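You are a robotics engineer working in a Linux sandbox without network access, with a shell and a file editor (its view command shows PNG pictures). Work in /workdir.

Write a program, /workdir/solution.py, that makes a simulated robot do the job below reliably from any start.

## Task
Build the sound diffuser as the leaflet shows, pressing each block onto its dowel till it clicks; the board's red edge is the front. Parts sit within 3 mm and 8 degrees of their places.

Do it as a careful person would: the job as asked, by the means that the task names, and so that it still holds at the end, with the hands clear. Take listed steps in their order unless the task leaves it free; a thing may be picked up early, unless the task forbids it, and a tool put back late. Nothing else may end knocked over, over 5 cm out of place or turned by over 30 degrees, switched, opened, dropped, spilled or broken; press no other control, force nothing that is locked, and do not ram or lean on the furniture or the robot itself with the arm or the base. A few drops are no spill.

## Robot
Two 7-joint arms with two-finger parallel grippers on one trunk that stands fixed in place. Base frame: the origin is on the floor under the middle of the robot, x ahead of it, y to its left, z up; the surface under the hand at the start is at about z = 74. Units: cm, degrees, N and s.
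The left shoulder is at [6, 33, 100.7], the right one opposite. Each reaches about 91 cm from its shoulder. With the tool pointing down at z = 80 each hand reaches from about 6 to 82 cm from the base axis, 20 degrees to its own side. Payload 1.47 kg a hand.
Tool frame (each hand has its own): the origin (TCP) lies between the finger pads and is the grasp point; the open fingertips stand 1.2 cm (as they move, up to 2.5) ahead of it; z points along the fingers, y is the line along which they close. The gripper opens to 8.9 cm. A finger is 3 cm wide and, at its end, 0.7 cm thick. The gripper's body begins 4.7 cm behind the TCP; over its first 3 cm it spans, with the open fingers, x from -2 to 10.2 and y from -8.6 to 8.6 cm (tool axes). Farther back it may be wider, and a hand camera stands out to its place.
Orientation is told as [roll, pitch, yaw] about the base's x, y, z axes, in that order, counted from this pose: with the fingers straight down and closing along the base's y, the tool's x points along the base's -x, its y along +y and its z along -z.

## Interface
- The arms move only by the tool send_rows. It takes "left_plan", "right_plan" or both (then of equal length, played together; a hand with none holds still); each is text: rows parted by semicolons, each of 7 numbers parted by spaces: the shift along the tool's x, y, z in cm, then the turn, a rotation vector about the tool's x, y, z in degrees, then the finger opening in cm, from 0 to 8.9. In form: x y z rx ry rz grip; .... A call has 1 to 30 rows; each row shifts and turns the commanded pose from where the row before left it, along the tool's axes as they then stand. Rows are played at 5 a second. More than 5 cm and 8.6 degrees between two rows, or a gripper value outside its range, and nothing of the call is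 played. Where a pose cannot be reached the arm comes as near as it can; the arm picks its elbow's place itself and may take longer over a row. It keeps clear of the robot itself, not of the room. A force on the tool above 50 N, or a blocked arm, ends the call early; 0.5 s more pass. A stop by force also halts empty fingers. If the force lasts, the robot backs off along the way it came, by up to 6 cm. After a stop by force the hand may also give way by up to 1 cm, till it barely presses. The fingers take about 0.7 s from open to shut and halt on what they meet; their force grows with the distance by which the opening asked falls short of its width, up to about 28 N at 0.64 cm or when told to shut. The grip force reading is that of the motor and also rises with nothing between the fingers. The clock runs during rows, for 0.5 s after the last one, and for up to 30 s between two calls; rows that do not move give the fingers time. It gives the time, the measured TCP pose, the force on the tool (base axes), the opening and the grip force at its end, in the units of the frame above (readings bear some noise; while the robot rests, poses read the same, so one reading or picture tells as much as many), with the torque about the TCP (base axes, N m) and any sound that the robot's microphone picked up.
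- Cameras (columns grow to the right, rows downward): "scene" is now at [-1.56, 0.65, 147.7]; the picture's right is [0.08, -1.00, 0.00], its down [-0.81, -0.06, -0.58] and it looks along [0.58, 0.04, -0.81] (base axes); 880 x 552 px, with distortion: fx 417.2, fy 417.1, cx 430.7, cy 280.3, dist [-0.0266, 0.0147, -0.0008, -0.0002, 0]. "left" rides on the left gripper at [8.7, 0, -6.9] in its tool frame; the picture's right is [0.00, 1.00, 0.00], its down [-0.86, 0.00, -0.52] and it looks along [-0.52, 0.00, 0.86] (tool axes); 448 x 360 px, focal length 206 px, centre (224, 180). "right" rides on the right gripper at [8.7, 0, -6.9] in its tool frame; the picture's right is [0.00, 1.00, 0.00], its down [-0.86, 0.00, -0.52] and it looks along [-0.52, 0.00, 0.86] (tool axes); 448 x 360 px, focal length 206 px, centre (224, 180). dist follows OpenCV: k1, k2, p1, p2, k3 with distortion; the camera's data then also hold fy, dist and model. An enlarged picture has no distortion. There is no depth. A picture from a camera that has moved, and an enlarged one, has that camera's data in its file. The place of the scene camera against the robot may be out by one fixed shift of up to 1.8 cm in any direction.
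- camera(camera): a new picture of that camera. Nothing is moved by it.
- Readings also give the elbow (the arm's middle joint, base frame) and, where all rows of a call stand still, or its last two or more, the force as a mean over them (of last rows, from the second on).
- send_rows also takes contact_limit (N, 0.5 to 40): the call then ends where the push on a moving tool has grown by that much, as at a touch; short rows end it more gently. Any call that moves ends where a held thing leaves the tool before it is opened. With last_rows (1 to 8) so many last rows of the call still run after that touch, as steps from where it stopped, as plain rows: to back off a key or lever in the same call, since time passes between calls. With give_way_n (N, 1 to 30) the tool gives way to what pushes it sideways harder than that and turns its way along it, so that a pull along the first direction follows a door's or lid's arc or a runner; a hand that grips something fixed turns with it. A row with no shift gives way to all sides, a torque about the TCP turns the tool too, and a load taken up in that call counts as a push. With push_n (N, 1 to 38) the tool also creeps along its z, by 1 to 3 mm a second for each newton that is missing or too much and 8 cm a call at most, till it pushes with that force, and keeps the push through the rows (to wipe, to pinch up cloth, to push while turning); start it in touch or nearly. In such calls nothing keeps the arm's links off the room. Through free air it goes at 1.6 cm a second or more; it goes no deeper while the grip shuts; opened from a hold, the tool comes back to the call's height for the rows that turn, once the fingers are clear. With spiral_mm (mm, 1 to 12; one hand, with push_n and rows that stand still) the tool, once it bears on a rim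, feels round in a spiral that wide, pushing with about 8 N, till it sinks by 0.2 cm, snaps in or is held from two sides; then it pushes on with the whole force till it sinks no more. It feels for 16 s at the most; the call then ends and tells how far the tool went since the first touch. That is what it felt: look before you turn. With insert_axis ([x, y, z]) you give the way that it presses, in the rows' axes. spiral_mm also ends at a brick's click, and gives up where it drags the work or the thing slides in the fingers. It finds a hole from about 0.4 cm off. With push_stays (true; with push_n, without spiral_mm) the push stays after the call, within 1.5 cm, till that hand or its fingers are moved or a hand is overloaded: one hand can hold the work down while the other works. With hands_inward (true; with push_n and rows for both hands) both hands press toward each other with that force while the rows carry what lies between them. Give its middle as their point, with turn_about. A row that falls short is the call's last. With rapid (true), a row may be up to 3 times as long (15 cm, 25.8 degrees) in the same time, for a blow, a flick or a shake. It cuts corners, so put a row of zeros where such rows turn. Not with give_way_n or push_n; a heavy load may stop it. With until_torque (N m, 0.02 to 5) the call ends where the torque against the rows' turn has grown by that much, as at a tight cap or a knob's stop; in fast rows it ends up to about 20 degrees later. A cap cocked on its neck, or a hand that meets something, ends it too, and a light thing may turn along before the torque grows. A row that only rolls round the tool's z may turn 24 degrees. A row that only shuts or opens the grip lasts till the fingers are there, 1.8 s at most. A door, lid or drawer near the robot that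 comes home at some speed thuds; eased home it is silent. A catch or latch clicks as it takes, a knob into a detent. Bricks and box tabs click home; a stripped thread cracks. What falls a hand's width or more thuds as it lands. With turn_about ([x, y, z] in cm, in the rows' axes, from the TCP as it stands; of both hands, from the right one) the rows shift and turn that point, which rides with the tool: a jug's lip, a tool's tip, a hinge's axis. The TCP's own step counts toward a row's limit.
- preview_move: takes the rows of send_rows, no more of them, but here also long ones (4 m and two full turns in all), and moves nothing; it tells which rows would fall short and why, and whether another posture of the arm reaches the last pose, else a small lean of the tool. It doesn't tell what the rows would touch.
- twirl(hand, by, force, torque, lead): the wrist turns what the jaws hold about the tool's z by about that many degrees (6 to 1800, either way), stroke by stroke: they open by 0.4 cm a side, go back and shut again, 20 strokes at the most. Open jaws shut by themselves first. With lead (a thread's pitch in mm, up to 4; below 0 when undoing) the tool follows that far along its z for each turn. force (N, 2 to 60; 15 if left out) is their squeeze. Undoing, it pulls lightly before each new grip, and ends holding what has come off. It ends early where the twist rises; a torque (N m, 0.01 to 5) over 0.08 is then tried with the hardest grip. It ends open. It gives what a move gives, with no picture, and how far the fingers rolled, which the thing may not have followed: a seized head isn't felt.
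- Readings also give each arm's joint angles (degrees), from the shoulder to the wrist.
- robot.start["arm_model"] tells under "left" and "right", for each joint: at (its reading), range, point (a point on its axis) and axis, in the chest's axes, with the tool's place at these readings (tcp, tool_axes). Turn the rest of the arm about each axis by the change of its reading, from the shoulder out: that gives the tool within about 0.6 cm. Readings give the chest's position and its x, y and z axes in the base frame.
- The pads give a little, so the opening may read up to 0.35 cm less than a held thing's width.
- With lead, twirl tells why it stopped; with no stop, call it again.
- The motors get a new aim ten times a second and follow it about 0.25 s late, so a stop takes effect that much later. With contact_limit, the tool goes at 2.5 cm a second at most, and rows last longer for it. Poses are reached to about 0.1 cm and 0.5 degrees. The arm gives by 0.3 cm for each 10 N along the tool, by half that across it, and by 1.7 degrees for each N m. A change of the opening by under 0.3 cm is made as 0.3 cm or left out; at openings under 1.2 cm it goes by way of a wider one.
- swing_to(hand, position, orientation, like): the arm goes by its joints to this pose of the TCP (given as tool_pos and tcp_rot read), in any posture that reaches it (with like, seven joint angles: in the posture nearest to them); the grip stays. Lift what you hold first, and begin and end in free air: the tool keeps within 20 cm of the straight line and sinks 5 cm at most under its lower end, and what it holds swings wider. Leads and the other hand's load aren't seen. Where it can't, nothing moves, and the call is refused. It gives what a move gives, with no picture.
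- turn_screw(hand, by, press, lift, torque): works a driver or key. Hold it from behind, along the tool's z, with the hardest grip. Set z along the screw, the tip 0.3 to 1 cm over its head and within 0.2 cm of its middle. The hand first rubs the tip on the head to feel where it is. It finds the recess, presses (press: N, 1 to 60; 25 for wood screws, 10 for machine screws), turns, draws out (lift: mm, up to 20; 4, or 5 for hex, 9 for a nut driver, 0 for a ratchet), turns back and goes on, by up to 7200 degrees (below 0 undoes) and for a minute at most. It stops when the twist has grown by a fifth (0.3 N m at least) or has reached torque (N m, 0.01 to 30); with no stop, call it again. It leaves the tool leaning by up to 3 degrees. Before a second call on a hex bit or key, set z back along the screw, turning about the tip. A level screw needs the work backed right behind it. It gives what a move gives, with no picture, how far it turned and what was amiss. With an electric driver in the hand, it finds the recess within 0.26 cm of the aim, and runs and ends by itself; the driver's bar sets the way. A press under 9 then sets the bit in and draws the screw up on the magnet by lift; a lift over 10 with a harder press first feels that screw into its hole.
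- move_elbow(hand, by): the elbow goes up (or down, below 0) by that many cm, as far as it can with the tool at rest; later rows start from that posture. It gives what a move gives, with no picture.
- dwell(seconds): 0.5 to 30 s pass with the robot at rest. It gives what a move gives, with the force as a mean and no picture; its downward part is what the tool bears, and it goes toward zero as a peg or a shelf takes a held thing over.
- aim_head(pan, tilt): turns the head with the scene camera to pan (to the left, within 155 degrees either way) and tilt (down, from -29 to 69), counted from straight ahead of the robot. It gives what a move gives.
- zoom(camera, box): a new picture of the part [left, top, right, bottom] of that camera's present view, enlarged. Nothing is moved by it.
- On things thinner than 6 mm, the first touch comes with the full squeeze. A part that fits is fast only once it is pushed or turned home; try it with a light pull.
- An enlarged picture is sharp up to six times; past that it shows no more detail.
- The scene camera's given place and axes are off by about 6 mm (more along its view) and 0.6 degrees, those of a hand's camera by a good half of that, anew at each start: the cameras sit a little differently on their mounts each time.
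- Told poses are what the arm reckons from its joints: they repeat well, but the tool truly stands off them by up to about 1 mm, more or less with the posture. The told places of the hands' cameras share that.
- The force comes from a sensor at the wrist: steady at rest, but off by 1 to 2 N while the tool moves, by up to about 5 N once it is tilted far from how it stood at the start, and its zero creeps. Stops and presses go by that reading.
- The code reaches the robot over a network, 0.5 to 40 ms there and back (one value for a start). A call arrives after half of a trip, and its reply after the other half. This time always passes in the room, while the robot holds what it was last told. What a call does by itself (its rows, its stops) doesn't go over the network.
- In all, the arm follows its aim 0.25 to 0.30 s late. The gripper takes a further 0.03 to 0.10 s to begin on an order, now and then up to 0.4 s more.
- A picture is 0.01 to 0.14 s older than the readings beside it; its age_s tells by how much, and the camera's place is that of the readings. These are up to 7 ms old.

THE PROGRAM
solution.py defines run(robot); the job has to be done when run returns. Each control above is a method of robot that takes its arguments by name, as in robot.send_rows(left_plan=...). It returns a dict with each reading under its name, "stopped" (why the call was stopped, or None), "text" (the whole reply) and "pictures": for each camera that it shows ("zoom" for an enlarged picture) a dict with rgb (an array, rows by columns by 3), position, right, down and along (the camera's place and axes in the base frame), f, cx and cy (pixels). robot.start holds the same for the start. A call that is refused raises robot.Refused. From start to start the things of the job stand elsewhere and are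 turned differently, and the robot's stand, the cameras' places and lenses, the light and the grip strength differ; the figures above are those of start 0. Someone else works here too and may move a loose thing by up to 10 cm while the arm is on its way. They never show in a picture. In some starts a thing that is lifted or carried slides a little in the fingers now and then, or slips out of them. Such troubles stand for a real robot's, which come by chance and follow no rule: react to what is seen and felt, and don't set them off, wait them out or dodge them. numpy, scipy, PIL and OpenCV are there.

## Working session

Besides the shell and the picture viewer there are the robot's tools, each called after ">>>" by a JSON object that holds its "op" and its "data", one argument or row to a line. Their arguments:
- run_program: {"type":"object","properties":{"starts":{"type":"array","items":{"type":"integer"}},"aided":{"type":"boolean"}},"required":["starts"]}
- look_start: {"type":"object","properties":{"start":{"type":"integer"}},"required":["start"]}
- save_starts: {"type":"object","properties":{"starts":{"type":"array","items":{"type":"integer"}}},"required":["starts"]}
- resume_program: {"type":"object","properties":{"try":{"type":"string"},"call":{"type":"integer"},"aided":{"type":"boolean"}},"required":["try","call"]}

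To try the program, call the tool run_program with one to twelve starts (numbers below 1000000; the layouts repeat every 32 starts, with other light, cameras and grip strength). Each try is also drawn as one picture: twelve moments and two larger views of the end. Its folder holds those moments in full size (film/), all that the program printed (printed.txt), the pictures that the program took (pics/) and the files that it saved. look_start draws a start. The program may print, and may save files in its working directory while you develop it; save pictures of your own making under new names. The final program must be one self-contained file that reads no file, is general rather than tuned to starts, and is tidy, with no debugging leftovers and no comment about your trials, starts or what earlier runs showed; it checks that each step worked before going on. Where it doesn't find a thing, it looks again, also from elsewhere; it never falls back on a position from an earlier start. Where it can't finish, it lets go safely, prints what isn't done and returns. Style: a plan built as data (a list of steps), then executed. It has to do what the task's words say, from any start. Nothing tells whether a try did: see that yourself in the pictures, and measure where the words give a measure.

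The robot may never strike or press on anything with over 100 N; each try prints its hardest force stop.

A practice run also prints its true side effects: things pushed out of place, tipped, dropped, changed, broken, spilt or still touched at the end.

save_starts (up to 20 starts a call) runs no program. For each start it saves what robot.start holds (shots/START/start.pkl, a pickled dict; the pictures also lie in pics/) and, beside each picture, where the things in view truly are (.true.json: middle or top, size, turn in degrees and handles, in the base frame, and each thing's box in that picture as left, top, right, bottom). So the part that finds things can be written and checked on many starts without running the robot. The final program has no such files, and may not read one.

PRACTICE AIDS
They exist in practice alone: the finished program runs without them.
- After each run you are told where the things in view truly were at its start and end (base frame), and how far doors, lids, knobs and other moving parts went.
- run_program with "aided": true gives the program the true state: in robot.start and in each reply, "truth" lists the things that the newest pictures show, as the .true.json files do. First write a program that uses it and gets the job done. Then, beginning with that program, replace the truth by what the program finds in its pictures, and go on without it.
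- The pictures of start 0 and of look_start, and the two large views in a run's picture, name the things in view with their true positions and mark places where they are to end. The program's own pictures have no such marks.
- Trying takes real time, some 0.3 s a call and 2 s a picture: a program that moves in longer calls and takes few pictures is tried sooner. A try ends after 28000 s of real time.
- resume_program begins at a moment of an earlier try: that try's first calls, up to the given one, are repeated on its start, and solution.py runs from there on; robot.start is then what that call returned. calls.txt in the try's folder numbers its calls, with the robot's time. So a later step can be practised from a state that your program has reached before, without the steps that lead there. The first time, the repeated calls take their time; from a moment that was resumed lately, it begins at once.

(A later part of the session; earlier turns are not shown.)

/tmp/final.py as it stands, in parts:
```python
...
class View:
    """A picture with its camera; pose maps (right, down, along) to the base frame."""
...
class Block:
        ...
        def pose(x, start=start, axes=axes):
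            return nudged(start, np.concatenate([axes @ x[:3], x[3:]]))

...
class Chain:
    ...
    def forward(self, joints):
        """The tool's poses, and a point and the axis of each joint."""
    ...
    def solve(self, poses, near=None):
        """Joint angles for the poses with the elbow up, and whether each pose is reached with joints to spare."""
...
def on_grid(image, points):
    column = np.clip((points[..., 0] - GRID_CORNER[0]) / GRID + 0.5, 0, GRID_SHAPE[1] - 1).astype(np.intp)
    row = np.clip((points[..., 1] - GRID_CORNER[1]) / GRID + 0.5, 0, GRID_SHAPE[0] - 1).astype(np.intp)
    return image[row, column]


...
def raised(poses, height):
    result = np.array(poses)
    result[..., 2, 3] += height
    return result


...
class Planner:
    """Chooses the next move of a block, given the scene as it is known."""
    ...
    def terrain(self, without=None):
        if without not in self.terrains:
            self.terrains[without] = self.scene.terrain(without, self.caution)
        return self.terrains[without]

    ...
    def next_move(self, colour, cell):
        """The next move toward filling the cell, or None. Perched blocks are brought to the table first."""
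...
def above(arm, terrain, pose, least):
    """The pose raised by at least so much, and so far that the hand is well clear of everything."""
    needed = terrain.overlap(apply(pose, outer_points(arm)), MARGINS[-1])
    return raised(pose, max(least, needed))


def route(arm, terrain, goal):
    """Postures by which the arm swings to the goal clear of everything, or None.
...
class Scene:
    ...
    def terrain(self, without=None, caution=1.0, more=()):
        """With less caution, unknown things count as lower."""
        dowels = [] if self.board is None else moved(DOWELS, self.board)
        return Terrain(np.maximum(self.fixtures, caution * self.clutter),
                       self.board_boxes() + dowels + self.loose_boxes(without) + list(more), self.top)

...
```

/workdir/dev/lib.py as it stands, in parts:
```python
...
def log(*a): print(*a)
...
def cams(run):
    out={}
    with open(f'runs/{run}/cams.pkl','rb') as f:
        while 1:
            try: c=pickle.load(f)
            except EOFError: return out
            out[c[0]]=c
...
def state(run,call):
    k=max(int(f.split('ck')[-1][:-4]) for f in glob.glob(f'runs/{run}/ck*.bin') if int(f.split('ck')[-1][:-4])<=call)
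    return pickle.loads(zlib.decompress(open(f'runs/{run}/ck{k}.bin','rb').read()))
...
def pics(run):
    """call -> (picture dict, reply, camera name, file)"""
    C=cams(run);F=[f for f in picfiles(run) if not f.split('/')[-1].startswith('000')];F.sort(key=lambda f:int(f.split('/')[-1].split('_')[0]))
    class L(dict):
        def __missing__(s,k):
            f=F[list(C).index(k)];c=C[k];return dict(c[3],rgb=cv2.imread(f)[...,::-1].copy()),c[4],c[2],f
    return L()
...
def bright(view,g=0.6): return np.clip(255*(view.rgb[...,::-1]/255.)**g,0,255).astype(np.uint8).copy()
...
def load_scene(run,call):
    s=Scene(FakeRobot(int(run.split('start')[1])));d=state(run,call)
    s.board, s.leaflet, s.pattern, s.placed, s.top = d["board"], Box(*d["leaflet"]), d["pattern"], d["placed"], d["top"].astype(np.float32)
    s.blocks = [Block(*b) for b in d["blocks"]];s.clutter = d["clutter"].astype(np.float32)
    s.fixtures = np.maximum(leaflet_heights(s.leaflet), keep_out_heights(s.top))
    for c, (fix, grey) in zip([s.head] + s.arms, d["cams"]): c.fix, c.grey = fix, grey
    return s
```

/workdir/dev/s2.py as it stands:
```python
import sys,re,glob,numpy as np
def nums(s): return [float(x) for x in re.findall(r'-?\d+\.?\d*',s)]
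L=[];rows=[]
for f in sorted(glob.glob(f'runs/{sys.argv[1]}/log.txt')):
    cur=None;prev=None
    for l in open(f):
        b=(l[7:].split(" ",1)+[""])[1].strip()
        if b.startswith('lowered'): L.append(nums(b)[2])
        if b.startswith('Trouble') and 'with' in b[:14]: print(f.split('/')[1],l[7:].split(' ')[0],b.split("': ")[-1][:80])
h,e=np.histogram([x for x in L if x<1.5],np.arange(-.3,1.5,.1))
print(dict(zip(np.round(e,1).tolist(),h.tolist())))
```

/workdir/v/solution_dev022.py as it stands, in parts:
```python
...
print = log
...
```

>>> {"op": "run_program", "data": {
  "starts": [24,38,66,60,54,42]
}}

```text
start 24: the program ran to its end; ended at 1798 s after 1407 calls; force stops 0; side effects: none; picture: runs/025_start24/film.png
truly, at the start (base frame, cm): diffuser board middle [54.2, 5.1, 75.5], turned -177.0 degrees; cream diffuser block middle [44.4, 59.4, 75.2], turned 101.0 degrees; cream diffuser block middle [47.4, 51.0, 75.2], turned 110.0 degrees; cream diffuser block middle [71.7, 14.0, 75.2], turned -88.0 degrees; cream diffuser block middle [52.1, 40.1, 75.2], turned 147.0 degrees; cream diffuser block middle [58.7, 32.4, 75.2], turned -135.0 degrees; orange diffuser block middle [73.8, -3.6, 76.0], turned 51.0 degrees; orange diffuser block middle [68.4, -40.7, 76.0], turned 96.0 degrees; orange diffuser block middle [71.1, -12.1, 76.0], turned 32.0 degrees; orange diffuser block middle [72.2, -28.4, 76.0], turned -79.0 degrees; teal diffuser block middle [77.0, 27.9, 76.0], turned -122.0 degrees; teal diffuser block middle [45.2, 25.2, 76.0], turned 67.0 degrees; teal diffuser block middle [35.7, 44.2, 76.0], turned 82.0 degrees; teal diffuser block middle [65.6, 21.5, 76.0], turned 48.0 degrees; teal diffuser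 block middle [63.6, 44.6, 76.0], turned -56.0 degrees; blue diffuser block middle [37.8, -18.9, 76.0], turned 38.0 degrees
truly, at the end (base frame, cm): diffuser board middle [53.6, 5.2, 75.5], turned -177.0 degrees; cream diffuser block middle [61.6, 11.8, 77.1], turned 93.0 degrees; cream diffuser block middle [58.1, -0.9, 77.1], turned 93.0 degrees; cream diffuser block middle [45.2, 6.8, 77.1], turned -177.0 degrees; cream diffuser block middle [53.3, 11.4, 77.1], turned -177.0 degrees; cream diffuser block middle [49.6, 2.9, 77.1], turned -177.0 degrees; orange diffuser block middle [49.8, -1.3, 78.3], turned 3.0 degrees; orange diffuser block middle [62.0, 3.5, 78.3], turned 3.0 degrees; orange diffuser block middle [49.1, 11.2, 78.3], turned 93.0 degrees; orange diffuser block middle [57.7, 7.4, 78.3], turned -87.0 degrees; teal diffuser block middle [45.0, 11.0, 79.6], turned 3.0 degrees; teal diffuser block middle [57.4, 11.6, 79.6], turned -87.0 degrees; teal diffuser block middle [62.2, -0.7, 79.6], turned -87.0 degrees; teal diffuser block middle [45.6, -1.5, 79.6], turned -87.0 degrees; teal diffuser block middle [53.5, 7.2, 79.6], turned 3.0 degrees; blue diffuser block middle [53.9, -1.1, 80.8], turned -87.0 degrees
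placed 19 troubles 10 sim 1798 real 1673

start 38: the program ran to its end; ended at 1497 s after 1148 calls; force stops 0; side effects: none; picture: runs/025_start38/film.png
truly, at the start (base frame, cm): diffuser board middle [70.9, -7.4, 75.5], turned -173.0 degrees; cream diffuser block middle [51.7, 25.7, 75.2], turned 14.0 degrees; cream diffuser block middle [59.7, 22.9, 75.2], turned 99.0 degrees; cream diffuser block middle [68.8, 36.8, 75.2], turned 71.0 degrees; cream diffuser block middle [50.5, 5.1, 75.2], turned 87.0 degrees; cream diffuser block middle [69.5, 8.2, 75.2], turned 48.0 degrees; orange diffuser block middle [56.9, -52.5, 76.0], turned -139.0 degrees; orange diffuser block middle [75.5, -24.9, 76.0], turned 68.0 degrees; orange diffuser block middle [52.1, -4.4, 76.0], turned 152.0 degrees; orange diffuser block middle [64.5, -40.7, 76.0], turned 54.0 degrees; teal diffuser block middle [49.4, -18.8, 76.0], turned -61.0 degrees; teal diffuser block middle [48.8, 13.8, 76.0], turned 54.0 degrees; teal diffuser block middle [68.9, 27.5, 76.0], turned -145.0 degrees; teal diffuser block middle [60.5, 14.6, 76.0], turned 157.0 degrees; teal diffuser block middle [81.2, 14.8, 76.0], turned 144.0 degrees; blue diffuser block middle [78.4, -45.9, 76.0], turned -175.0 degrees
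truly, at the end (base frame, cm): diffuser board middle [69.7, -7.3, 75.5], turned -173.0 degrees; cream diffuser block middle [77.2, -0.1, 77.1], turned 6.0 degrees; cream diffuser block middle [61.2, -6.3, 77.1], turned 7.0 degrees; cream diffuser block middle [65.8, -9.9, 77.1], turned 7.0 degrees; cream diffuser block middle [74.6, -13.0, 77.1], turned 7.0 degrees; cream diffuser block middle [68.9, -1.1, 77.1], turned 97.0 degrees; orange diffuser block middle [73.6, -4.7, 78.3], turned 97.0 degrees; orange diffuser block middle [64.8, -1.6, 78.3], turned -173.0 degrees; orange diffuser block middle [78.2, -8.4, 78.3], turned -173.0 degrees; orange diffuser block middle [66.3, -14.0, 78.3], turned 8.0 degrees; teal diffuser block middle [73.1, -0.6, 79.6], turned 97.0 degrees; teal diffuser block middle [78.7, -12.5, 79.6], turned -173.0 degrees; teal diffuser block middle [62.2, -14.5, 79.6], turned 8.0 degrees; teal diffuser block middle [69.4, -5.3, 79.6], turned -173.0 degrees; teal diffuser block middle [60.7, -2.1, 79.6], turned -173.0 degrees; blue diffuser block middle [61.7, -10.4, 80.8], turned -82.0 degrees
placed 19 troubles 1 sim 1496 real 1399

start 66: the program ran to its end; ended at 1619 s after 1255 calls; force stops 0; side effects: none; picture: runs/025_start66/film.png
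truly, at the start (base frame, cm): diffuser board middle [67.5, 0.0, 75.5], turned -90.0 degrees; cream diffuser block middle [71.3, 16.2, 75.2], turned 61.0 degrees; cream diffuser block middle [59.7, 16.8, 75.2], turned -53.0 degrees; cream diffuser block middle [52.6, 49.0, 75.2], turned 45.0 degrees; cream diffuser block middle [46.4, 39.2, 75.2], turned 168.0 degrees; cream diffuser block middle [73.8, 24.2, 75.2], turned -84.0 degrees; orange diffuser block middle [68.0, -39.8, 76.0], turned -178.0 degrees; orange diffuser block middle [51.9, -40.5, 76.0], turned 46.0 degrees; orange diffuser block middle [77.5, -38.1, 76.0], turned -160.0 degrees; orange diffuser block middle [51.4, -30.6, 76.0], turned -89.0 degrees; teal diffuser block middle [64.8, 36.0, 76.0], turned -115.0 degrees; teal diffuser block middle [82.8, 26.4, 76.0], turned -92.0 degrees; teal diffuser block middle [50.0, 26.3, 76.0], turned 9.0 degrees; teal diffuser block middle [45.9, 11.7, 76.0], turned -166.0 degrees; teal diffuser block middle [71.8, 49.7, 76.0], turned 136.0 degrees; blue diffuser block middle [75.9, -27.9, 76.0], turned -148.0 degrees
truly, at the end (base frame, cm): diffuser board middle [66.0, -0.7, 75.5], turned -89.0 degrees; cream diffuser block middle [59.8, -0.8, 77.1], turned 90.0 degrees; cream diffuser block middle [59.6, 7.5, 77.1], turned 0.0 degrees; cream diffuser block middle [72.2, 3.5, 77.1], turned 0.0 degrees; cream diffuser block middle [64.1, -9.1, 77.1], turned 91.0 degrees; orange diffuser block middle [63.9, 3.4, 78.3], turned -179.0 degrees; orange diffuser block middle [68.0, 7.6, 78.3], turned 0.0 degrees; orange diffuser block middle [59.8, -5.0, 78.3], turned 90.0 degrees; orange diffuser block middle [72.3, -4.8, 78.3], turned 1.0 degrees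; teal diffuser block middle [63.9, -0.7, 79.6], turned 91.0 degrees; teal diffuser block middle [59.9, -9.1, 79.6], turned 91.0 degrees; teal diffuser block middle [72.4, -8.9, 79.6], turned -179.0 degrees; teal diffuser block middle [72.1, 7.7, 79.6], turned -89.0 degrees; teal diffuser block middle [59.7, 3.4, 79.6], turned -89.0 degrees; blue diffuser block middle [63.8, 7.6, 80.8], turned 91.0 degrees; blue diffuser block middle [68.2, -9.0, 80.8], turned 2.0 degrees
placed 19 troubles 3 sim 1619 real 1490

start 60: the program ran to its end; ended at 1640 s after 1225 calls; force stops 0; side effects: none; picture: runs/025_start60/film.png
truly, at the start (base frame, cm): diffuser board middle [65.4, 11.9, 75.5], turned -84.0 degrees; cream diffuser block middle [48.3, 60.1, 75.2], turned 108.0 degrees; cream diffuser block middle [54.5, 47.7, 75.2], turned -26.0 degrees; cream diffuser block middle [70.9, 35.3, 75.2], turned 156.0 degrees; cream diffuser block middle [42.0, 12.4, 75.2], turned -159.0 degrees; cream diffuser block middle [41.4, 5.5, 75.2], turned 89.0 degrees; orange diffuser block middle [73.1, -11.5, 76.0], turned 21.0 degrees; orange diffuser block middle [72.6, -27.9, 76.0], turned 180.0 degrees; orange diffuser block middle [36.3, -5.5, 76.0], turned -135.0 degrees; orange diffuser block middle [74.4, -19.6, 76.0], turned -34.0 degrees; teal diffuser block middle [59.5, 35.0, 76.0], turned 44.0 degrees; teal diffuser block middle [67.1, 65.3, 76.0], turned 148.0 degrees; teal diffuser block middle [65.5, 48.3, 76.0], turned -37.0 degrees; teal diffuser block middle [43.4, 46.0, 76.0], turned 139.0 degrees; teal diffuser block middle [61.7, 56.8, 76.0], turned 171.0 degrees; blue diffuser block middle [61.0, -11.4, 76.0], turned 24.0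 degrees
truly, at the end (base frame, cm): diffuser board middle [64.9, 12.8, 75.5], turned -84.0 degrees; cream diffuser block middle [63.6, 4.3, 77.1], turned 96.0 degrees; cream diffuser block middle [58.7, 12.2, 77.1], turned -85.0 degrees; cream diffuser block middle [57.9, 20.5, 77.1], turned -174.0 degrees; cream diffuser block middle [70.7, 17.5, 77.1], turned 95.0 degrees; orange diffuser block middle [62.4, 16.7, 78.3], turned -175.0 degrees; orange diffuser block middle [66.2, 21.3, 78.3], turned -85.0 degrees; orange diffuser block middle [71.5, 9.3, 78.3], turned -174.0 degrees; orange diffuser block middle [59.1, 8.0, 78.3], turned -84.0 degrees; teal diffuser block middle [70.3, 21.7, 79.6], turned -84.0 degrees; teal diffuser block middle [58.3, 16.3, 79.6], turned -85.0 degrees; teal diffuser block middle [59.5, 3.9, 79.6], turned 96.0 degrees; teal diffuser block middle [71.9, 5.1, 79.6], turned -175.0 degrees; teal diffuser block middle [62.8, 12.6, 79.6], turned -175.0 degrees; blue diffuser block middle [66.6, 17.1, 80.8], turned -175.0 degrees; blue diffuser block middle [71.1, 13.4, 80.8], turned -175.0 degrees
placed 19 troubles 1 sim 1639 real 1544

start 54: the program ran to its end; ended at 1491 s after 1170 calls; force stops 0; side effects: sky block13 on the floor; picture: runs/025_start54/film.png
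truly, at the start (base frame, cm): diffuser board middle [65.4, 3.3, 75.5], turned -3.0 degrees; cream diffuser block middle [68.8, 35.3, 75.2], turned 69.0 degrees; cream diffuser block middle [65.3, 55.8, 75.2], turned -85.0 degrees; cream diffuser block middle [66.1, 20.4, 75.2], turned -63.0 degrees; cream diffuser block middle [47.3, 46.4, 75.2], turned 155.0 degrees; cream diffuser block middle [45.5, 33.7, 75.2], turned 89.0 degrees; orange diffuser block middle [65.4, -38.3, 76.0], turned 16.0 degrees; orange diffuser block middle [64.2, -15.6, 76.0], turned -118.0 degrees; orange diffuser block middle [41.7, -13.5, 76.0], turned -66.0 degrees; orange diffuser block middle [58.9, -50.5, 76.0], turned -80.0 degrees; teal diffuser block middle [78.4, -14.5, 76.0], turned 144.0 degrees; teal diffuser block middle [47.8, 21.9, 76.0], turned 13.0 degrees; teal diffuser block middle [58.0, 23.4, 76.0], turned 127.0 degrees; teal diffuser block middle [72.1, 45.4, 76.0], turned 178.0 degrees; teal diffuser block middle [60.2, 45.9, 76.0], turned 179.0 degrees; blue diffuser block middle [60.8, -25.9, 76.0], turned 57.0 degrees
truly, at the end (base frame, cm): diffuser board middle [65.0, 3.7, 75.5], turned -3.0 degrees; cream diffuser block middle [73.2, 1.1, 77.1], turned 86.0 degrees; cream diffuser block middle [56.4, -2.1, 77.1], turned -93.0 degrees; cream diffuser block middle [69.3, 5.5, 77.1], turned 177.0 degrees; cream diffuser block middle [61.3, 10.1, 77.1], turned 87.0 degrees; orange diffuser block middle [56.9, 6.2, 78.3], turned -93.0 degrees; orange diffuser block middle [60.8, 1.8, 78.3], turned -93.0 degrees; orange diffuser block middle [69.6, 9.6, 78.3], turned 176.0 degrees; orange diffuser block middle [68.8, -2.8, 78.3], turned 177.0 degrees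; teal diffuser block middle [60.5, -2.3, 79.6], turned -93.0 degrees; teal diffuser block middle [73.7, 9.4, 79.6], turned -93.0 degrees; teal diffuser block middle [73.0, -3.1, 79.6], turned -93.0 degrees; teal diffuser block middle [64.9, 1.6, 79.6], turned -93.0 degrees; teal diffuser block middle [51.7, 49.4, 2.0], turned -60.0 degrees; blue diffuser block middle [60.8, -25.9, 76.0], turned 57.0 degrees; blue diffuser block middle [71.1, -26.7, 76.0], turned 85.0 degrees
placed 13 troubles 11 sim 1491 real 1329

start 42: the program ran to its end; ended at 1701 s after 1299 calls; force stops 0; side effects: none; picture: runs/025_start42/film.png
truly, at the start (base frame, cm): diffuser board middle [62.5, -10.0, 75.5], turned 179.0 degrees; cream diffuser block middle [67.8, 7.0, 75.2], turned -128.0 degrees; cream diffuser block middle [46.7, 7.1, 75.2], turned 94.0 degrees; cream diffuser block middle [63.3, 18.7, 75.2], turned 174.0 degrees; cream diffuser block middle [53.0, 16.3, 75.2], turned -91.0 degrees; cream diffuser block middle [46.1, -0.4, 75.2], turned -127.0 degrees; orange diffuser block middle [39.8, -21.3, 76.0], turned -130.0 degrees; orange diffuser block middle [44.5, -9.1, 76.0], turned -115.0 degrees; orange diffuser block middle [67.5, -41.2, 76.0], turned -31.0 degrees; orange diffuser block middle [42.4, -44.5, 76.0], turned 120.0 degrees; teal diffuser block middle [45.0, 25.7, 76.0], turned -53.0 degrees; teal diffuser block middle [32.4, 2.3, 76.0], turned 157.0 degrees; teal diffuser block middle [47.6, 40.2, 76.0], turned -84.0 degrees; teal diffuser block middle [71.4, 16.6, 76.0], turned -85.0 degrees; teal diffuser block middle [60.2, 31.0, 76.0], turned -147.0 degrees; blue diffuser block middle [63.1, -51.8, 76.0], turned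 102.0 degrees
truly, at the end (base frame, cm): diffuser board middle [61.6, -9.8, 75.5], turned 179.0 degrees; cream diffuser block middle [61.7, -3.5, 77.1], turned 178.0 degrees; cream diffuser block middle [65.7, -16.1, 77.1], turned -1.0 degrees; cream diffuser block middle [53.3, -7.5, 77.1], turned -91.0 degrees; cream diffuser block middle [57.4, -11.8, 77.1], turned -91.0 degrees; orange diffuser block middle [65.8, -7.8, 78.3], turned -92.0 degrees; orange diffuser block middle [57.6, -3.5, 78.3], turned 89.0 degrees; orange diffuser block middle [57.3, -15.9, 78.3], turned 180.0 degrees; orange diffuser block middle [69.9, -12.0, 78.3], turned 179.0 degrees; teal diffuser block middle [61.7, -7.7, 79.6], turned -92.0 degrees; teal diffuser block middle [53.4, -3.4, 79.6], turned 179.0 degrees; teal diffuser block middle [69.8, -16.2, 79.6], turned 89.0 degrees; teal diffuser block middle [53.2, -15.9, 79.6], turned 0.0 degrees; teal diffuser block middle [65.9, -3.6, 79.6], turned -2.0 degrees; blue diffuser block middle [57.5, -7.6, 80.8], turned -1.0 degrees; blue diffuser block middle [65.7, -11.9, 80.8], turned 179.0 degrees
placed 19 troubles 6 sim 1700 real 1589
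```

```bash
cd /workdir; cp solution.py v/solution_dev025.py; python dev/s2.py '025*' | sed 's/stopped (\(.*\) hand): the held thing left.*/SLIP \1/' | cut -c1-110 | grep -v "no teal"; grep -v "hole \|track board\|checkpoint\|lowered\|push\|coax\|tips\|sight board\|snap" runs/025_start54/log.txt | grep -B12 -A8 -m1 "thud\|missing \['teal" | cut -c1-190
```

```text
025_start24 #316 SLIP right
025_start24 #434 the orange block has shifted too far in the fingers.
025_start24 #474 the orange block has shifted too far in the fingers.
025_start24 #527 the fingers met something on the way to the orange block.
025_start24 #615 the fingers met something on the way to the orange block.
025_start24 #625 the fingers met something on the way to the orange block.
025_start24 #669 the orange block has shifted too far in the fingers.
025_start24 #1060 SLIP left
025_start24 #1134 SLIP right
025_start24 #1276 SLIP right
025_start38 #485 SLIP right
025_start42 #181 SLIP left
025_start42 #202 the cream block is not where it was.
025_start42 #431 the orange block's hole is at its other end.
025_start42 #441 the orange block's hole is at its other end.
025_start42 #663 the teal block's hole is at its other end.
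025_start42 #795 the teal block is not where it was.
025_start54 #687 SLIP left
025_start60 #626 the teal block has shifted too far in the fingers.
025_start66 #208 the fingers missed the cream block.
025_start66 #475 the orange block has shifted too far in the fingers.
025_start66 #501 SLIP right
{-0.3: 0, -0.2: 3, -0.1: 13, 0.0: 38, 0.1: 24, 0.2: 22, 0.3: 6, 0.4: 3, 0.5: 0, 0.6: 0, 0.7: 4, 0.8: 31, 0.9: 
 817.0 #639   set down at [-0.01  0.   -0.04] F [-0.1 -0.1 -0.2]
 819.3 #641 MOVE left teal insert from [54.   30.5  77.75] to [73.17 -2.88 79.62] tilt 24/24 cost 2.1 open 5.7 cert 3.0
 823.8 #644   sight block share 1.00 n 33 moved [ 0.12 -0.   -0.01] 0.1
 834.6 #651   lead [-0. -0.  5.]
 838.2 #655   sight hold share 1.0 n 0 moved [-0.01  0.07  0.09] [ 0.07 -0.12  0.04] down [-0.41 -0.    0.91]
 841.3 #660   sight hold share 1.0 n 0 moved [0.01 0.01 0.  ] [ 0.05 -0.01  0.02] down [-0.41 -0.    0.91]
 859.3 #671 == press on the teal block in column 3, row 2 from the front
 862.6 #676   survey {'c': 0, 'o': 0, 't': 3, 'b': 5} missing []
 862.6 #676 MOVE left teal stand from [60.22 45.74 76.  ] to [57.   45.5  77.75] tilt 60/-30 cost 2.0 open 5.7 cert 1.0
 870.3 #680   sight block share 1.00 n 36 moved [ 0.01  0.1  -0.  ] 0.1
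 879.8 #687    !! ['stopped (left hand): the held thing left the tool; the commanded pose is now the measured one'] stopped (left hand): the held thing left the tool; the commanded pose is n
 879.8 #687 Trouble with 'press on the teal block in column 3, row 2 from the front': stopped (left hand): the held thing left the tool; the commanded pose is now the measured one.
 880.5 #688    !! ['heard: thud, thud'] None
 887.1 #695   survey {'c': 0, 'o': 0, 't': 2, 'b': 5} missing ['teal']
 891.2 #698 MOVE left teal stand from [72.11 45.24 76.  ] to [64.5  45.5  77.75] tilt 60/-30 cost 2.0 open 5.7 cert 1.0
 897.4 #702   sight block share 1.00 n 36 moved [ 0.07  0.08 -0.  ] 0.4
 910.2 #710   lead [0. 0. 5.]
 912.7 #712   sight hold share 1.0 n 0 moved [-0.01  0.03 -0.05] [-0.01  0.13  0.03] down [ 0.5  -0.    0.87]
 917.2 #715   set down at [ 0.04 -0.01  0.03] F [ 0.2 -0.4  0.7]
 919.5 #717 MOVE left teal insert from [64.5  45.5  77.75] to [65.32  1.71 79.68] tilt 0/-0 cost 1.6 open 5.7 cert 1.0
 922.2 #720   sight block share 1.00 n 48 moved [-0.   -0.12 -0.01] 0.6
```

```bash
cd /workdir; awk '$1>=679 && $1<=691' runs/025_start54/calls.txt | tr '\n' ';'; grep -c refused runs/025_start54/log.txt; cat > dev/r16.py <<'EOF'
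exec(open('dev/lib.py').read())
run,call,colour,cell=sys.argv[1],int(sys.argv[2]),sys.argv[3],(int(sys.argv[4])-1,int(sys.argv[5])-1)
s=load_scene(run,call)
m=Planner(s,1).next_move(colour,cell);print(m.arm.name,m.block.centre,m.goal[:3,3])
arm=m.arm;start=raised(m.block.pose@m.hold,3);terrain=s.terrain(m.block,m.caution);arm.held=m;arm.gap=m.width
start=above(arm,terrain,start,0);arm.joints=arm.chain.solve(start[None])[0][0];arm.pose=start
goal=raised(above(arm,terrain,m.goal@m.hold,2.5),4.5)
ps=[arm.joints]+route(arm,terrain,goal)
for a,b in itertools.pairwise(ps):
    print(a.round(),'->',b.round())
    p=arm.chain.forward(np.linspace(a,b,7))[0][:,:3,3];print(p.round().tolist(),on_grid(s.top,p).round())
P=pics(run);C=cams(run);k=[k for k in C if k>call and C[k][1]=='scene']
cv2.imwrite('v/m.png',cv2.resize(np.hstack([bright(View(P[j][0]),0.8) for j in k[:2]]),None,fx=0.7,fy=0.7,interpolation=cv2.INTER_AREA))
EOF
python dev/r16.py 025_start54 672 teal 3 2
```

```text
679 870.3 s swing_to;680 870.3 s zoom;681 871.1 s send_rows;682 874.6 s send_rows;683 876.3 s send_rows;684 877.6 s send_rows;685 878.3 s send_rows;686 879.3 s swing_to;687 879.8 s swing_to;688 880.5 s send_rows;689 881.5 s dwell;690 882.9 s send_rows;691 885.0 s swing_to;0
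left [60.23 45.74 76.  ] [57.   45.5  77.75]
[-36.  40.  12. 140. -24. -56.  -8.] -> [-32.  29.   6. 143. -28. -51.   1.]
[[59.0, 46.0, 80.0], [59.0, 46.0, 81.0], [59.0, 46.0, 82.0], [59.0, 46.0, 83.0], [59.0, 46.0, 84.0], [59.0, 46.0, 84.0], [59.0, 46.0, 85.0]] [20. 20. 20. 20. 20. 20. 20.]
[-32.  29.   6. 143. -28. -51.   1.] -> [ -7.   4.   1. 129. -43.  36. -93.]
[[59.0, 46.0, 85.0], [60.0, 44.0, 84.0], [61.0, 42.0, 84.0], [60.0, 42.0, 84.0], [59.0, 42.0, 85.0], [58.0, 43.0, 87.0], [56.0, 44.0, 91.0]] [20. 23. 24. 24. 24. 23. 21.]
[ -7.   4.   1. 129. -43.  36. -93.] -> [ -7.  10.  -0. 130. -51.  31. -85.]
[[56.0, 44.0, 91.0], [56.0, 44.0, 90.0], [56.0, 44.0, 89.0], [56.0, 44.0, 88.0], [56.0, 44.0, 87.0], [56.0, 44.0, 86.0], [56.0, 44.0, 86.0]] [21. 21. 21. 21. 21. 21. 21.]
```

View /workdir/v/m.png

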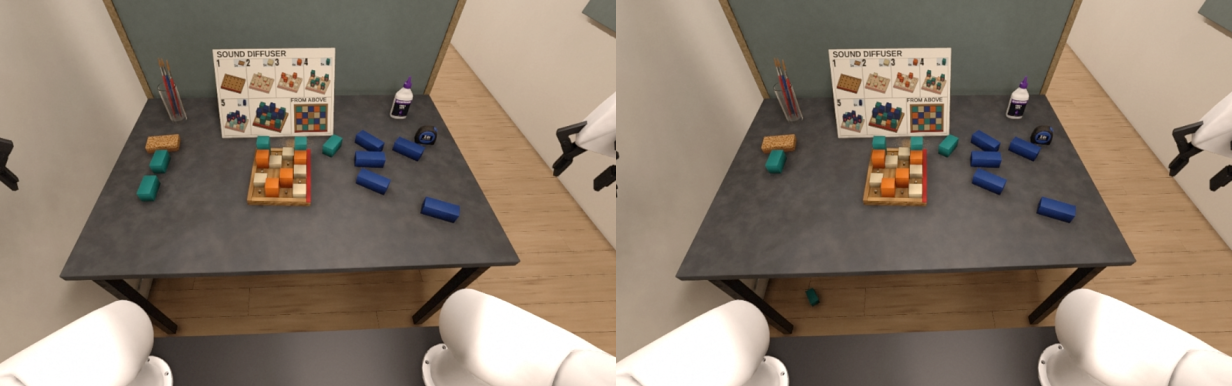

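```bash
cd /workdir; cat > dev/r17.py <<'EOF'
exec(open('dev/lib.py').read())
import re
def nums(s): return np.array([float(x) for x in re.findall(r'-?\d+\.?\d*',s)])
rows=[]
for f in sorted(glob.glob('runs/01[5-9]*/log.txt')+glob.glob('runs/02[0-9]*/log.txt')):
    run=f.split('/')[1];L=open(f).read().split('\n')
    cks=sorted(int(g.split('ck')[-1][:-4]) for g in glob.glob(f'runs/{run}/ck*.bin'))
    for i,l in enumerate(L):
        if 'MOVE' in l: mv=l;mi=i
        if '!!' in l and 'left the tool' in l:
            call=int(l.split('#')[1].split()[0]);t=float(l.split()[0])
            w=mv.split();colour,kind=w[4],w[5];a=nums(mv.split('from')[1].split('to')[0]);b=nums(mv.split(' to ')[1].split('tilt')[0]);tl=mv.split('tilt')[1].split()[0]
            before=[c for c in cks if c<call];after=[c for c in cks if c>=call]
            if not before or not after: continue
            old=[x[1][:3,3] for x in state(run,before[-1])['blocks'] if x[0]==colour];old=[o for o in old if np.linalg.norm(o[:2]-a[:2])>1.5]
            cand=[nums(m.split('from')[1].split('to')[0]) for m in L[i:] if 'MOVE' in m and colour in m][:1]
            if len(after)>1: cand+=[x[1][:3,3] for x in state(run,after[1])['blocks'] if x[0]==colour]
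            new=[p for p in cand if all(np.linalg.norm(p[:2]-o[:2])>1.5 for o in old)]
            d=None
            if new:
                p=new[0][:2];u=np.clip((p-a[:2])@(b-a)[:2]/max((b-a)[:2]@(b-a)[:2],1e-6),0,1);d=np.linalg.norm(p-a[:2]-u*(b-a)[:2])
            rows.append((-1 if d is None else d,colour[0],kind[0],tl,np.linalg.norm((b-a)[:2]),run))
rows.sort()
print(len(rows));print(' | '.join('%.0f %s%s %s L%.0f'%r[:5] for r in rows))
EOF
python dev/r17.py
```

```text
76
-1 os -30/60 L10 | -1 ts 60/-30 L3 | 0 ol -15/-15 L6 | 0 bi 45/45 L31 | 0 ts 45/-45 L15 | 0 bl 28/15 L34 | 0 bi 0/-0 L39 | 0 ti 0/-0 L30 | 0 ti 0/0 L47 | 0 bl -15/-15 L14 | 0 bs -30/60 L7 | 0 bi 12/12 L18 | 0 oi 0/0 L56 | 0 oi 0/-0 L20 | 0 bi 0/0 L35 | 0 ti 0/-0 L33 | 0 tl 22/0 L18 | 0 ci 12/12 L26 | 0 bs 45/-45 L2 | 0 cs -30/60 L21 | 0 ti 0/-0 L47 | 1 ts 45/-45 L6 | 1 oi 0/0 L38 | 1 oi 24/24 L44 | 1 bs -30/60 L17 | 1 bs 45/-45 L1 | 1 bs 60/-30 L7 | 1 cs 15/15 L18 | 1 oi 12/12 L50 | 1 oi 0/0 L62 | 1 oi -12/-12 L39 | 1 bs -30/60 L34 | 1 bl -28/-15 L34 | 1 ti 0/-0 L31 | 2 ci 0/-0 L22 | 2 ci 0/-0 L22 | 2 oi 0/-0 L25 | 2 ol 0/0 L23 | 2 ol 0/0 L20 | 2 ti 12/12 L63 | 2 cs 13/-15 L15 | 3 oi 12/12 L48 | 3 ci 0/0 L34 | 3 bs 45/-45 L3 | 3 ci 0/0 L50 | 3 bi 0/0 L50 | 3 ci 0/0 L41 | 4 tl 0/0 L44 | 4 oi 0/-0 L49 | 4 bs 45/-45 L2 | 4 ci 24/24 L45 | 5 os 60/-30 L0 | 5 oi 0/0 L51 | 5 ts 60/-30 L0 | 5 bi 0/0 L33 | 5 bi 12/12 L23 | 5 oi 0/0 L28 | 5 bs 45/-45 L5 | 6 ol 15/15 L47 | 6 tl 15/15 L47 | 6 ol 15/15 L28 | 6 ti 0/-0 L51 | 7 ti 12/12 L32 | 7 oi 0/0 L42 | 7 bs 30/-60 L4 | 8 ts 60/-30 L15 | 8 ci 0/0 L41 | 9 bi 0/-0 L28 | 10 bs -30/60 L5 | 12 ti 0/0 L53 | 12 ti 0/0 L54 | 14 ol 0/0 L38 | 16 os -30/60 L11 | 16 ti 0/0 L38 | 22 ts -15/75 L3 | 25 ci 0/0 L57
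```

```bash
cd /workdir; grep -v "hole \|track board\|checkpoint\|lowered\|push\|coax\|tips\|sight board\|snap\| lead\|survey" runs/025_start24/log.txt | awk '{n=substr($2,2)+0} n>=415 && n<=700' | sed "s/Trouble with '[^']*'/T/; s/ cert .*//; s/share 1.0 n 0 //" | cut -c8-135 | head -60
```

```text
#416   sight hold moved [0.05 0.01 0.03] [0.   0.41 0.  ] down [ 0. -0.  1.]
#419   set down at [ 0.02  0.01 -0.08] F [ 0.1 -1.   0. ]
#421 MOVE right orange stand from [ 49.5 -40.   76. ] to [ 57.  -47.5  76.5] tilt -30/60 cost 4.1 open 5.7
#424   sight block share 1.00 n 40 moved [ 0.03  0.   -0.02] 0.3
#434   sight hold moved [-0.01  0.02  0.2 ] [-0.01  0.06  0.01] down [-0.86  0.    0.5 ]
#434 T: the orange block has shifted too far in the fingers.
#437   sight hold moved [ 0.12 -0.02 -0.08] [-0.01  0.06 -0.03] down [-0.86  0.    0.5 ]
#438    !! ['stopped (right hand): the held thing left the tool; the commanded pose is now the measured one'] stopped (right han
#438 Trouble aside stopped (right hand): the held thing left the tool; the commanded pose is now the measured one
#446 MOVE right orange lay from [ 72.37 -28.26  76.  ] to [ 72. -28.  76.] tilt 0/0 cost 1.7 open 5.7
#449   sight block share 1.00 n 40 moved [-0.14 -0.24 -0.01] 1.2
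#457   sight hold moved [ 0.04  0.01 -0.05] [ 0.01 -0.19 -0.01] down [-0. -0.  1.]
#460   set down at [ 0.02  0.04 -0.03] F [-0.2 -0.9  0.4]
#462 MOVE right orange stand from [ 72. -28.  76.] to [ 57.  -47.5  76.5] tilt -30/60 cost 4.2 open 5.7
#465   sight block share 0.97 n 39 moved [ 0.05  0.06 -0.02] 0.2
#474   sight hold moved [0.13 0.01 0.08] [0.01 1.14 0.  ] down [-0.86  0.    0.5 ]
#474 T: the orange block has shifted too far in the fingers.
#477   sight hold moved [ 0.08  0.   -0.05] [ 0.01 -0.06 -0.01] down [-0.86  0.    0.5 ]
#480   sight hold moved [-0.05  0.07  0.  ] [0.04 0.15 0.04] down [-0.86  0.    0.52]
#483   set down at [ 0.05 -0.06  0.18] F [-0.3 -1.7  0.9]
#490 MOVE right orange insert from [ 72.06 -20.57  76.5 ] to [58.14  7.41 78.34] tilt 0/-0 cost 2.1 open 5.7
#493   sight block share 1.00 n 40 moved [ 0.01 -0.18 -0.02] 1.7
#504   sight hold moved [0.03 0.   0.03] [ 0.02  0.11 -0.01] down [-0. -0.  1.]
#509   sight hold moved [-0.01  0.02  0.08] [ 0.01 -0.    0.  ] down [-0. -0.  1.]
#517 == press on the orange block in column 4, row 4 from the front
#522 MOVE right orange lay from [ 72.48 -43.77  76.  ] to [ 72. -31.  76.] tilt 15/15 cost 2.8 open 6.7
#525   sight block share 1.00 n 40 moved [-0.06 -0.34  0.  ] 0.8
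#527 T: the fingers met something on the way to the orange block.
#532 MOVE right orange lay from [73.85 -3.47 76.  ] to [ 72.  -23.5  76. ] tilt 15/15 cost 2.2 open 5.7
#536   sight block share 1.00 n 40 moved [ 0.1  -0.13 -0.01] 0.2
#545   sight hold moved [0.01 0.1  0.1 ] [ 0.02 -0.17  0.04] down [-0.26  0.    0.97]
#548   set down at [ 0.02 -0.04  0.01] F [ 0.2 -0.5  0.7]
#550 MOVE right orange stand from [ 72.  -23.5  76. ] to [ 72.  -19.   76.5] tilt -30/60 cost 4.1 open 5.7
#553   sight block share 0.95 n 38 moved [ 0.02 -0.09 -0.02] 0.1
#563   sight hold moved [ 0.07  0.06 -0.04] [0.04 0.08 0.03] down [-0.87  0.    0.5 ]
#566   set down at [-0.01  0.    0.2 ] F [ 0.1 -1.   0.8]
#568 MOVE right orange insert from [ 72.  -19.   76.5] to [50.18 -1.26 78.25] tilt 0/0 cost 1.3 open 5.7
#572   sight block share 1.00 n 40 moved [ 0.06 -0.11 -0.02] 0.3
#583   sight hold moved [0.03 0.1  0.01] [ 0.02 -0.08  0.02] down [-0. -0.  1.]
#588   sight hold moved [ 0.01  0.01 -0.04] [-0.03 -0.05  0.02] down [-0. -0.  1.]
#605 == press on the orange block in column 4, row 1 from the front
#610 MOVE right orange lay from [ 72.4  -43.92  76.  ] to [ 72. -31.  76.] tilt 15/15 cost 3.3 open 6.7
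#613   sight block share 1.00 n 40 moved [ 0.03 -0.19  0.  ] 2.2
#615 T: the fingers met something on the way to the orange block.
#620 MOVE right orange lay from [ 72.37 -43.94  76.  ] to [ 49.5 -44.5  76. ] tilt 30/30 cost 3.6 open 6.7
#623   sight block share 1.00 n 28 moved [ 0.05 -0.18  0.01] 1.8
#625 T: the fingers met something on the way to the orange block.
#638   stray? orange at [ 70.47 -42.73  78.  ] views 3 middle [ 71.97 -44.23  76.75]
#638   stray orange share 0.82 cover 0.96 n 93 at [ 72.34 -44.16  76.15] axis [ 0.87 -0.49  0.03]
#638 MOVE right orange lay from [ 72.34 -44.16  76.  ] to [ 72.  -29.5  76. ] tilt 22/0 cost 5.8 open 6.8
#641   sight block share 0.75 n 30 moved [ 0.07 -0.11 -0.  ] 0.2
#651   sight hold moved [0.01 0.07 0.49] [0.03 0.15 0.02] down [-0.  0.  1.]
#654   set down at [0.02 0.   0.16] F [ 0.7 -0.9  0.4]
#656 MOVE right orange stand from [ 72.  -29.5  76. ] to [ 57.  -47.5  76.5] tilt -30/60 cost 4.7 open 5.7
#659   sight block share 0.88 n 35 moved [ 0.17 -0.02 -0.03] 0.3
#669   sight hold moved [0.07 0.01 0.04] [ 0.03 -0.18 -0.01] down [-0.87 -0.    0.5 ]
#669 T: the orange block has shifted too far in the fingers.
#672   sight hold moved [-0.04  0.01  0.  ] [ 0.02  0.14 -0.01] down [-0.87 -0.    0.5 ]
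#677   sight hold moved [-0.    0.06 -0.02] [0.03 0.16 0.03] down [-0.87 -0.    0.5 ]
#680   set down at [-0.02 -0.02  0.2 ] F [ 0.2 -1.1  0.7]
```

```bash
cd /workdir; ls; wc -l dev/{head,geo,vis,kit,find,arm,room,plan,scene,act}.py
```

```text
dev
m.py
pics
runs
shots
solution.py
st.py
start0
v
    28 dev/head.py
   108 dev/geo.py
   186 dev/vis.py
    88 dev/kit.py
   364 dev/find.py
   230 dev/arm.py
   100 dev/room.py
   364 dev/plan.py
   182 dev/scene.py
   546 dev/act.py
  2196 total
```

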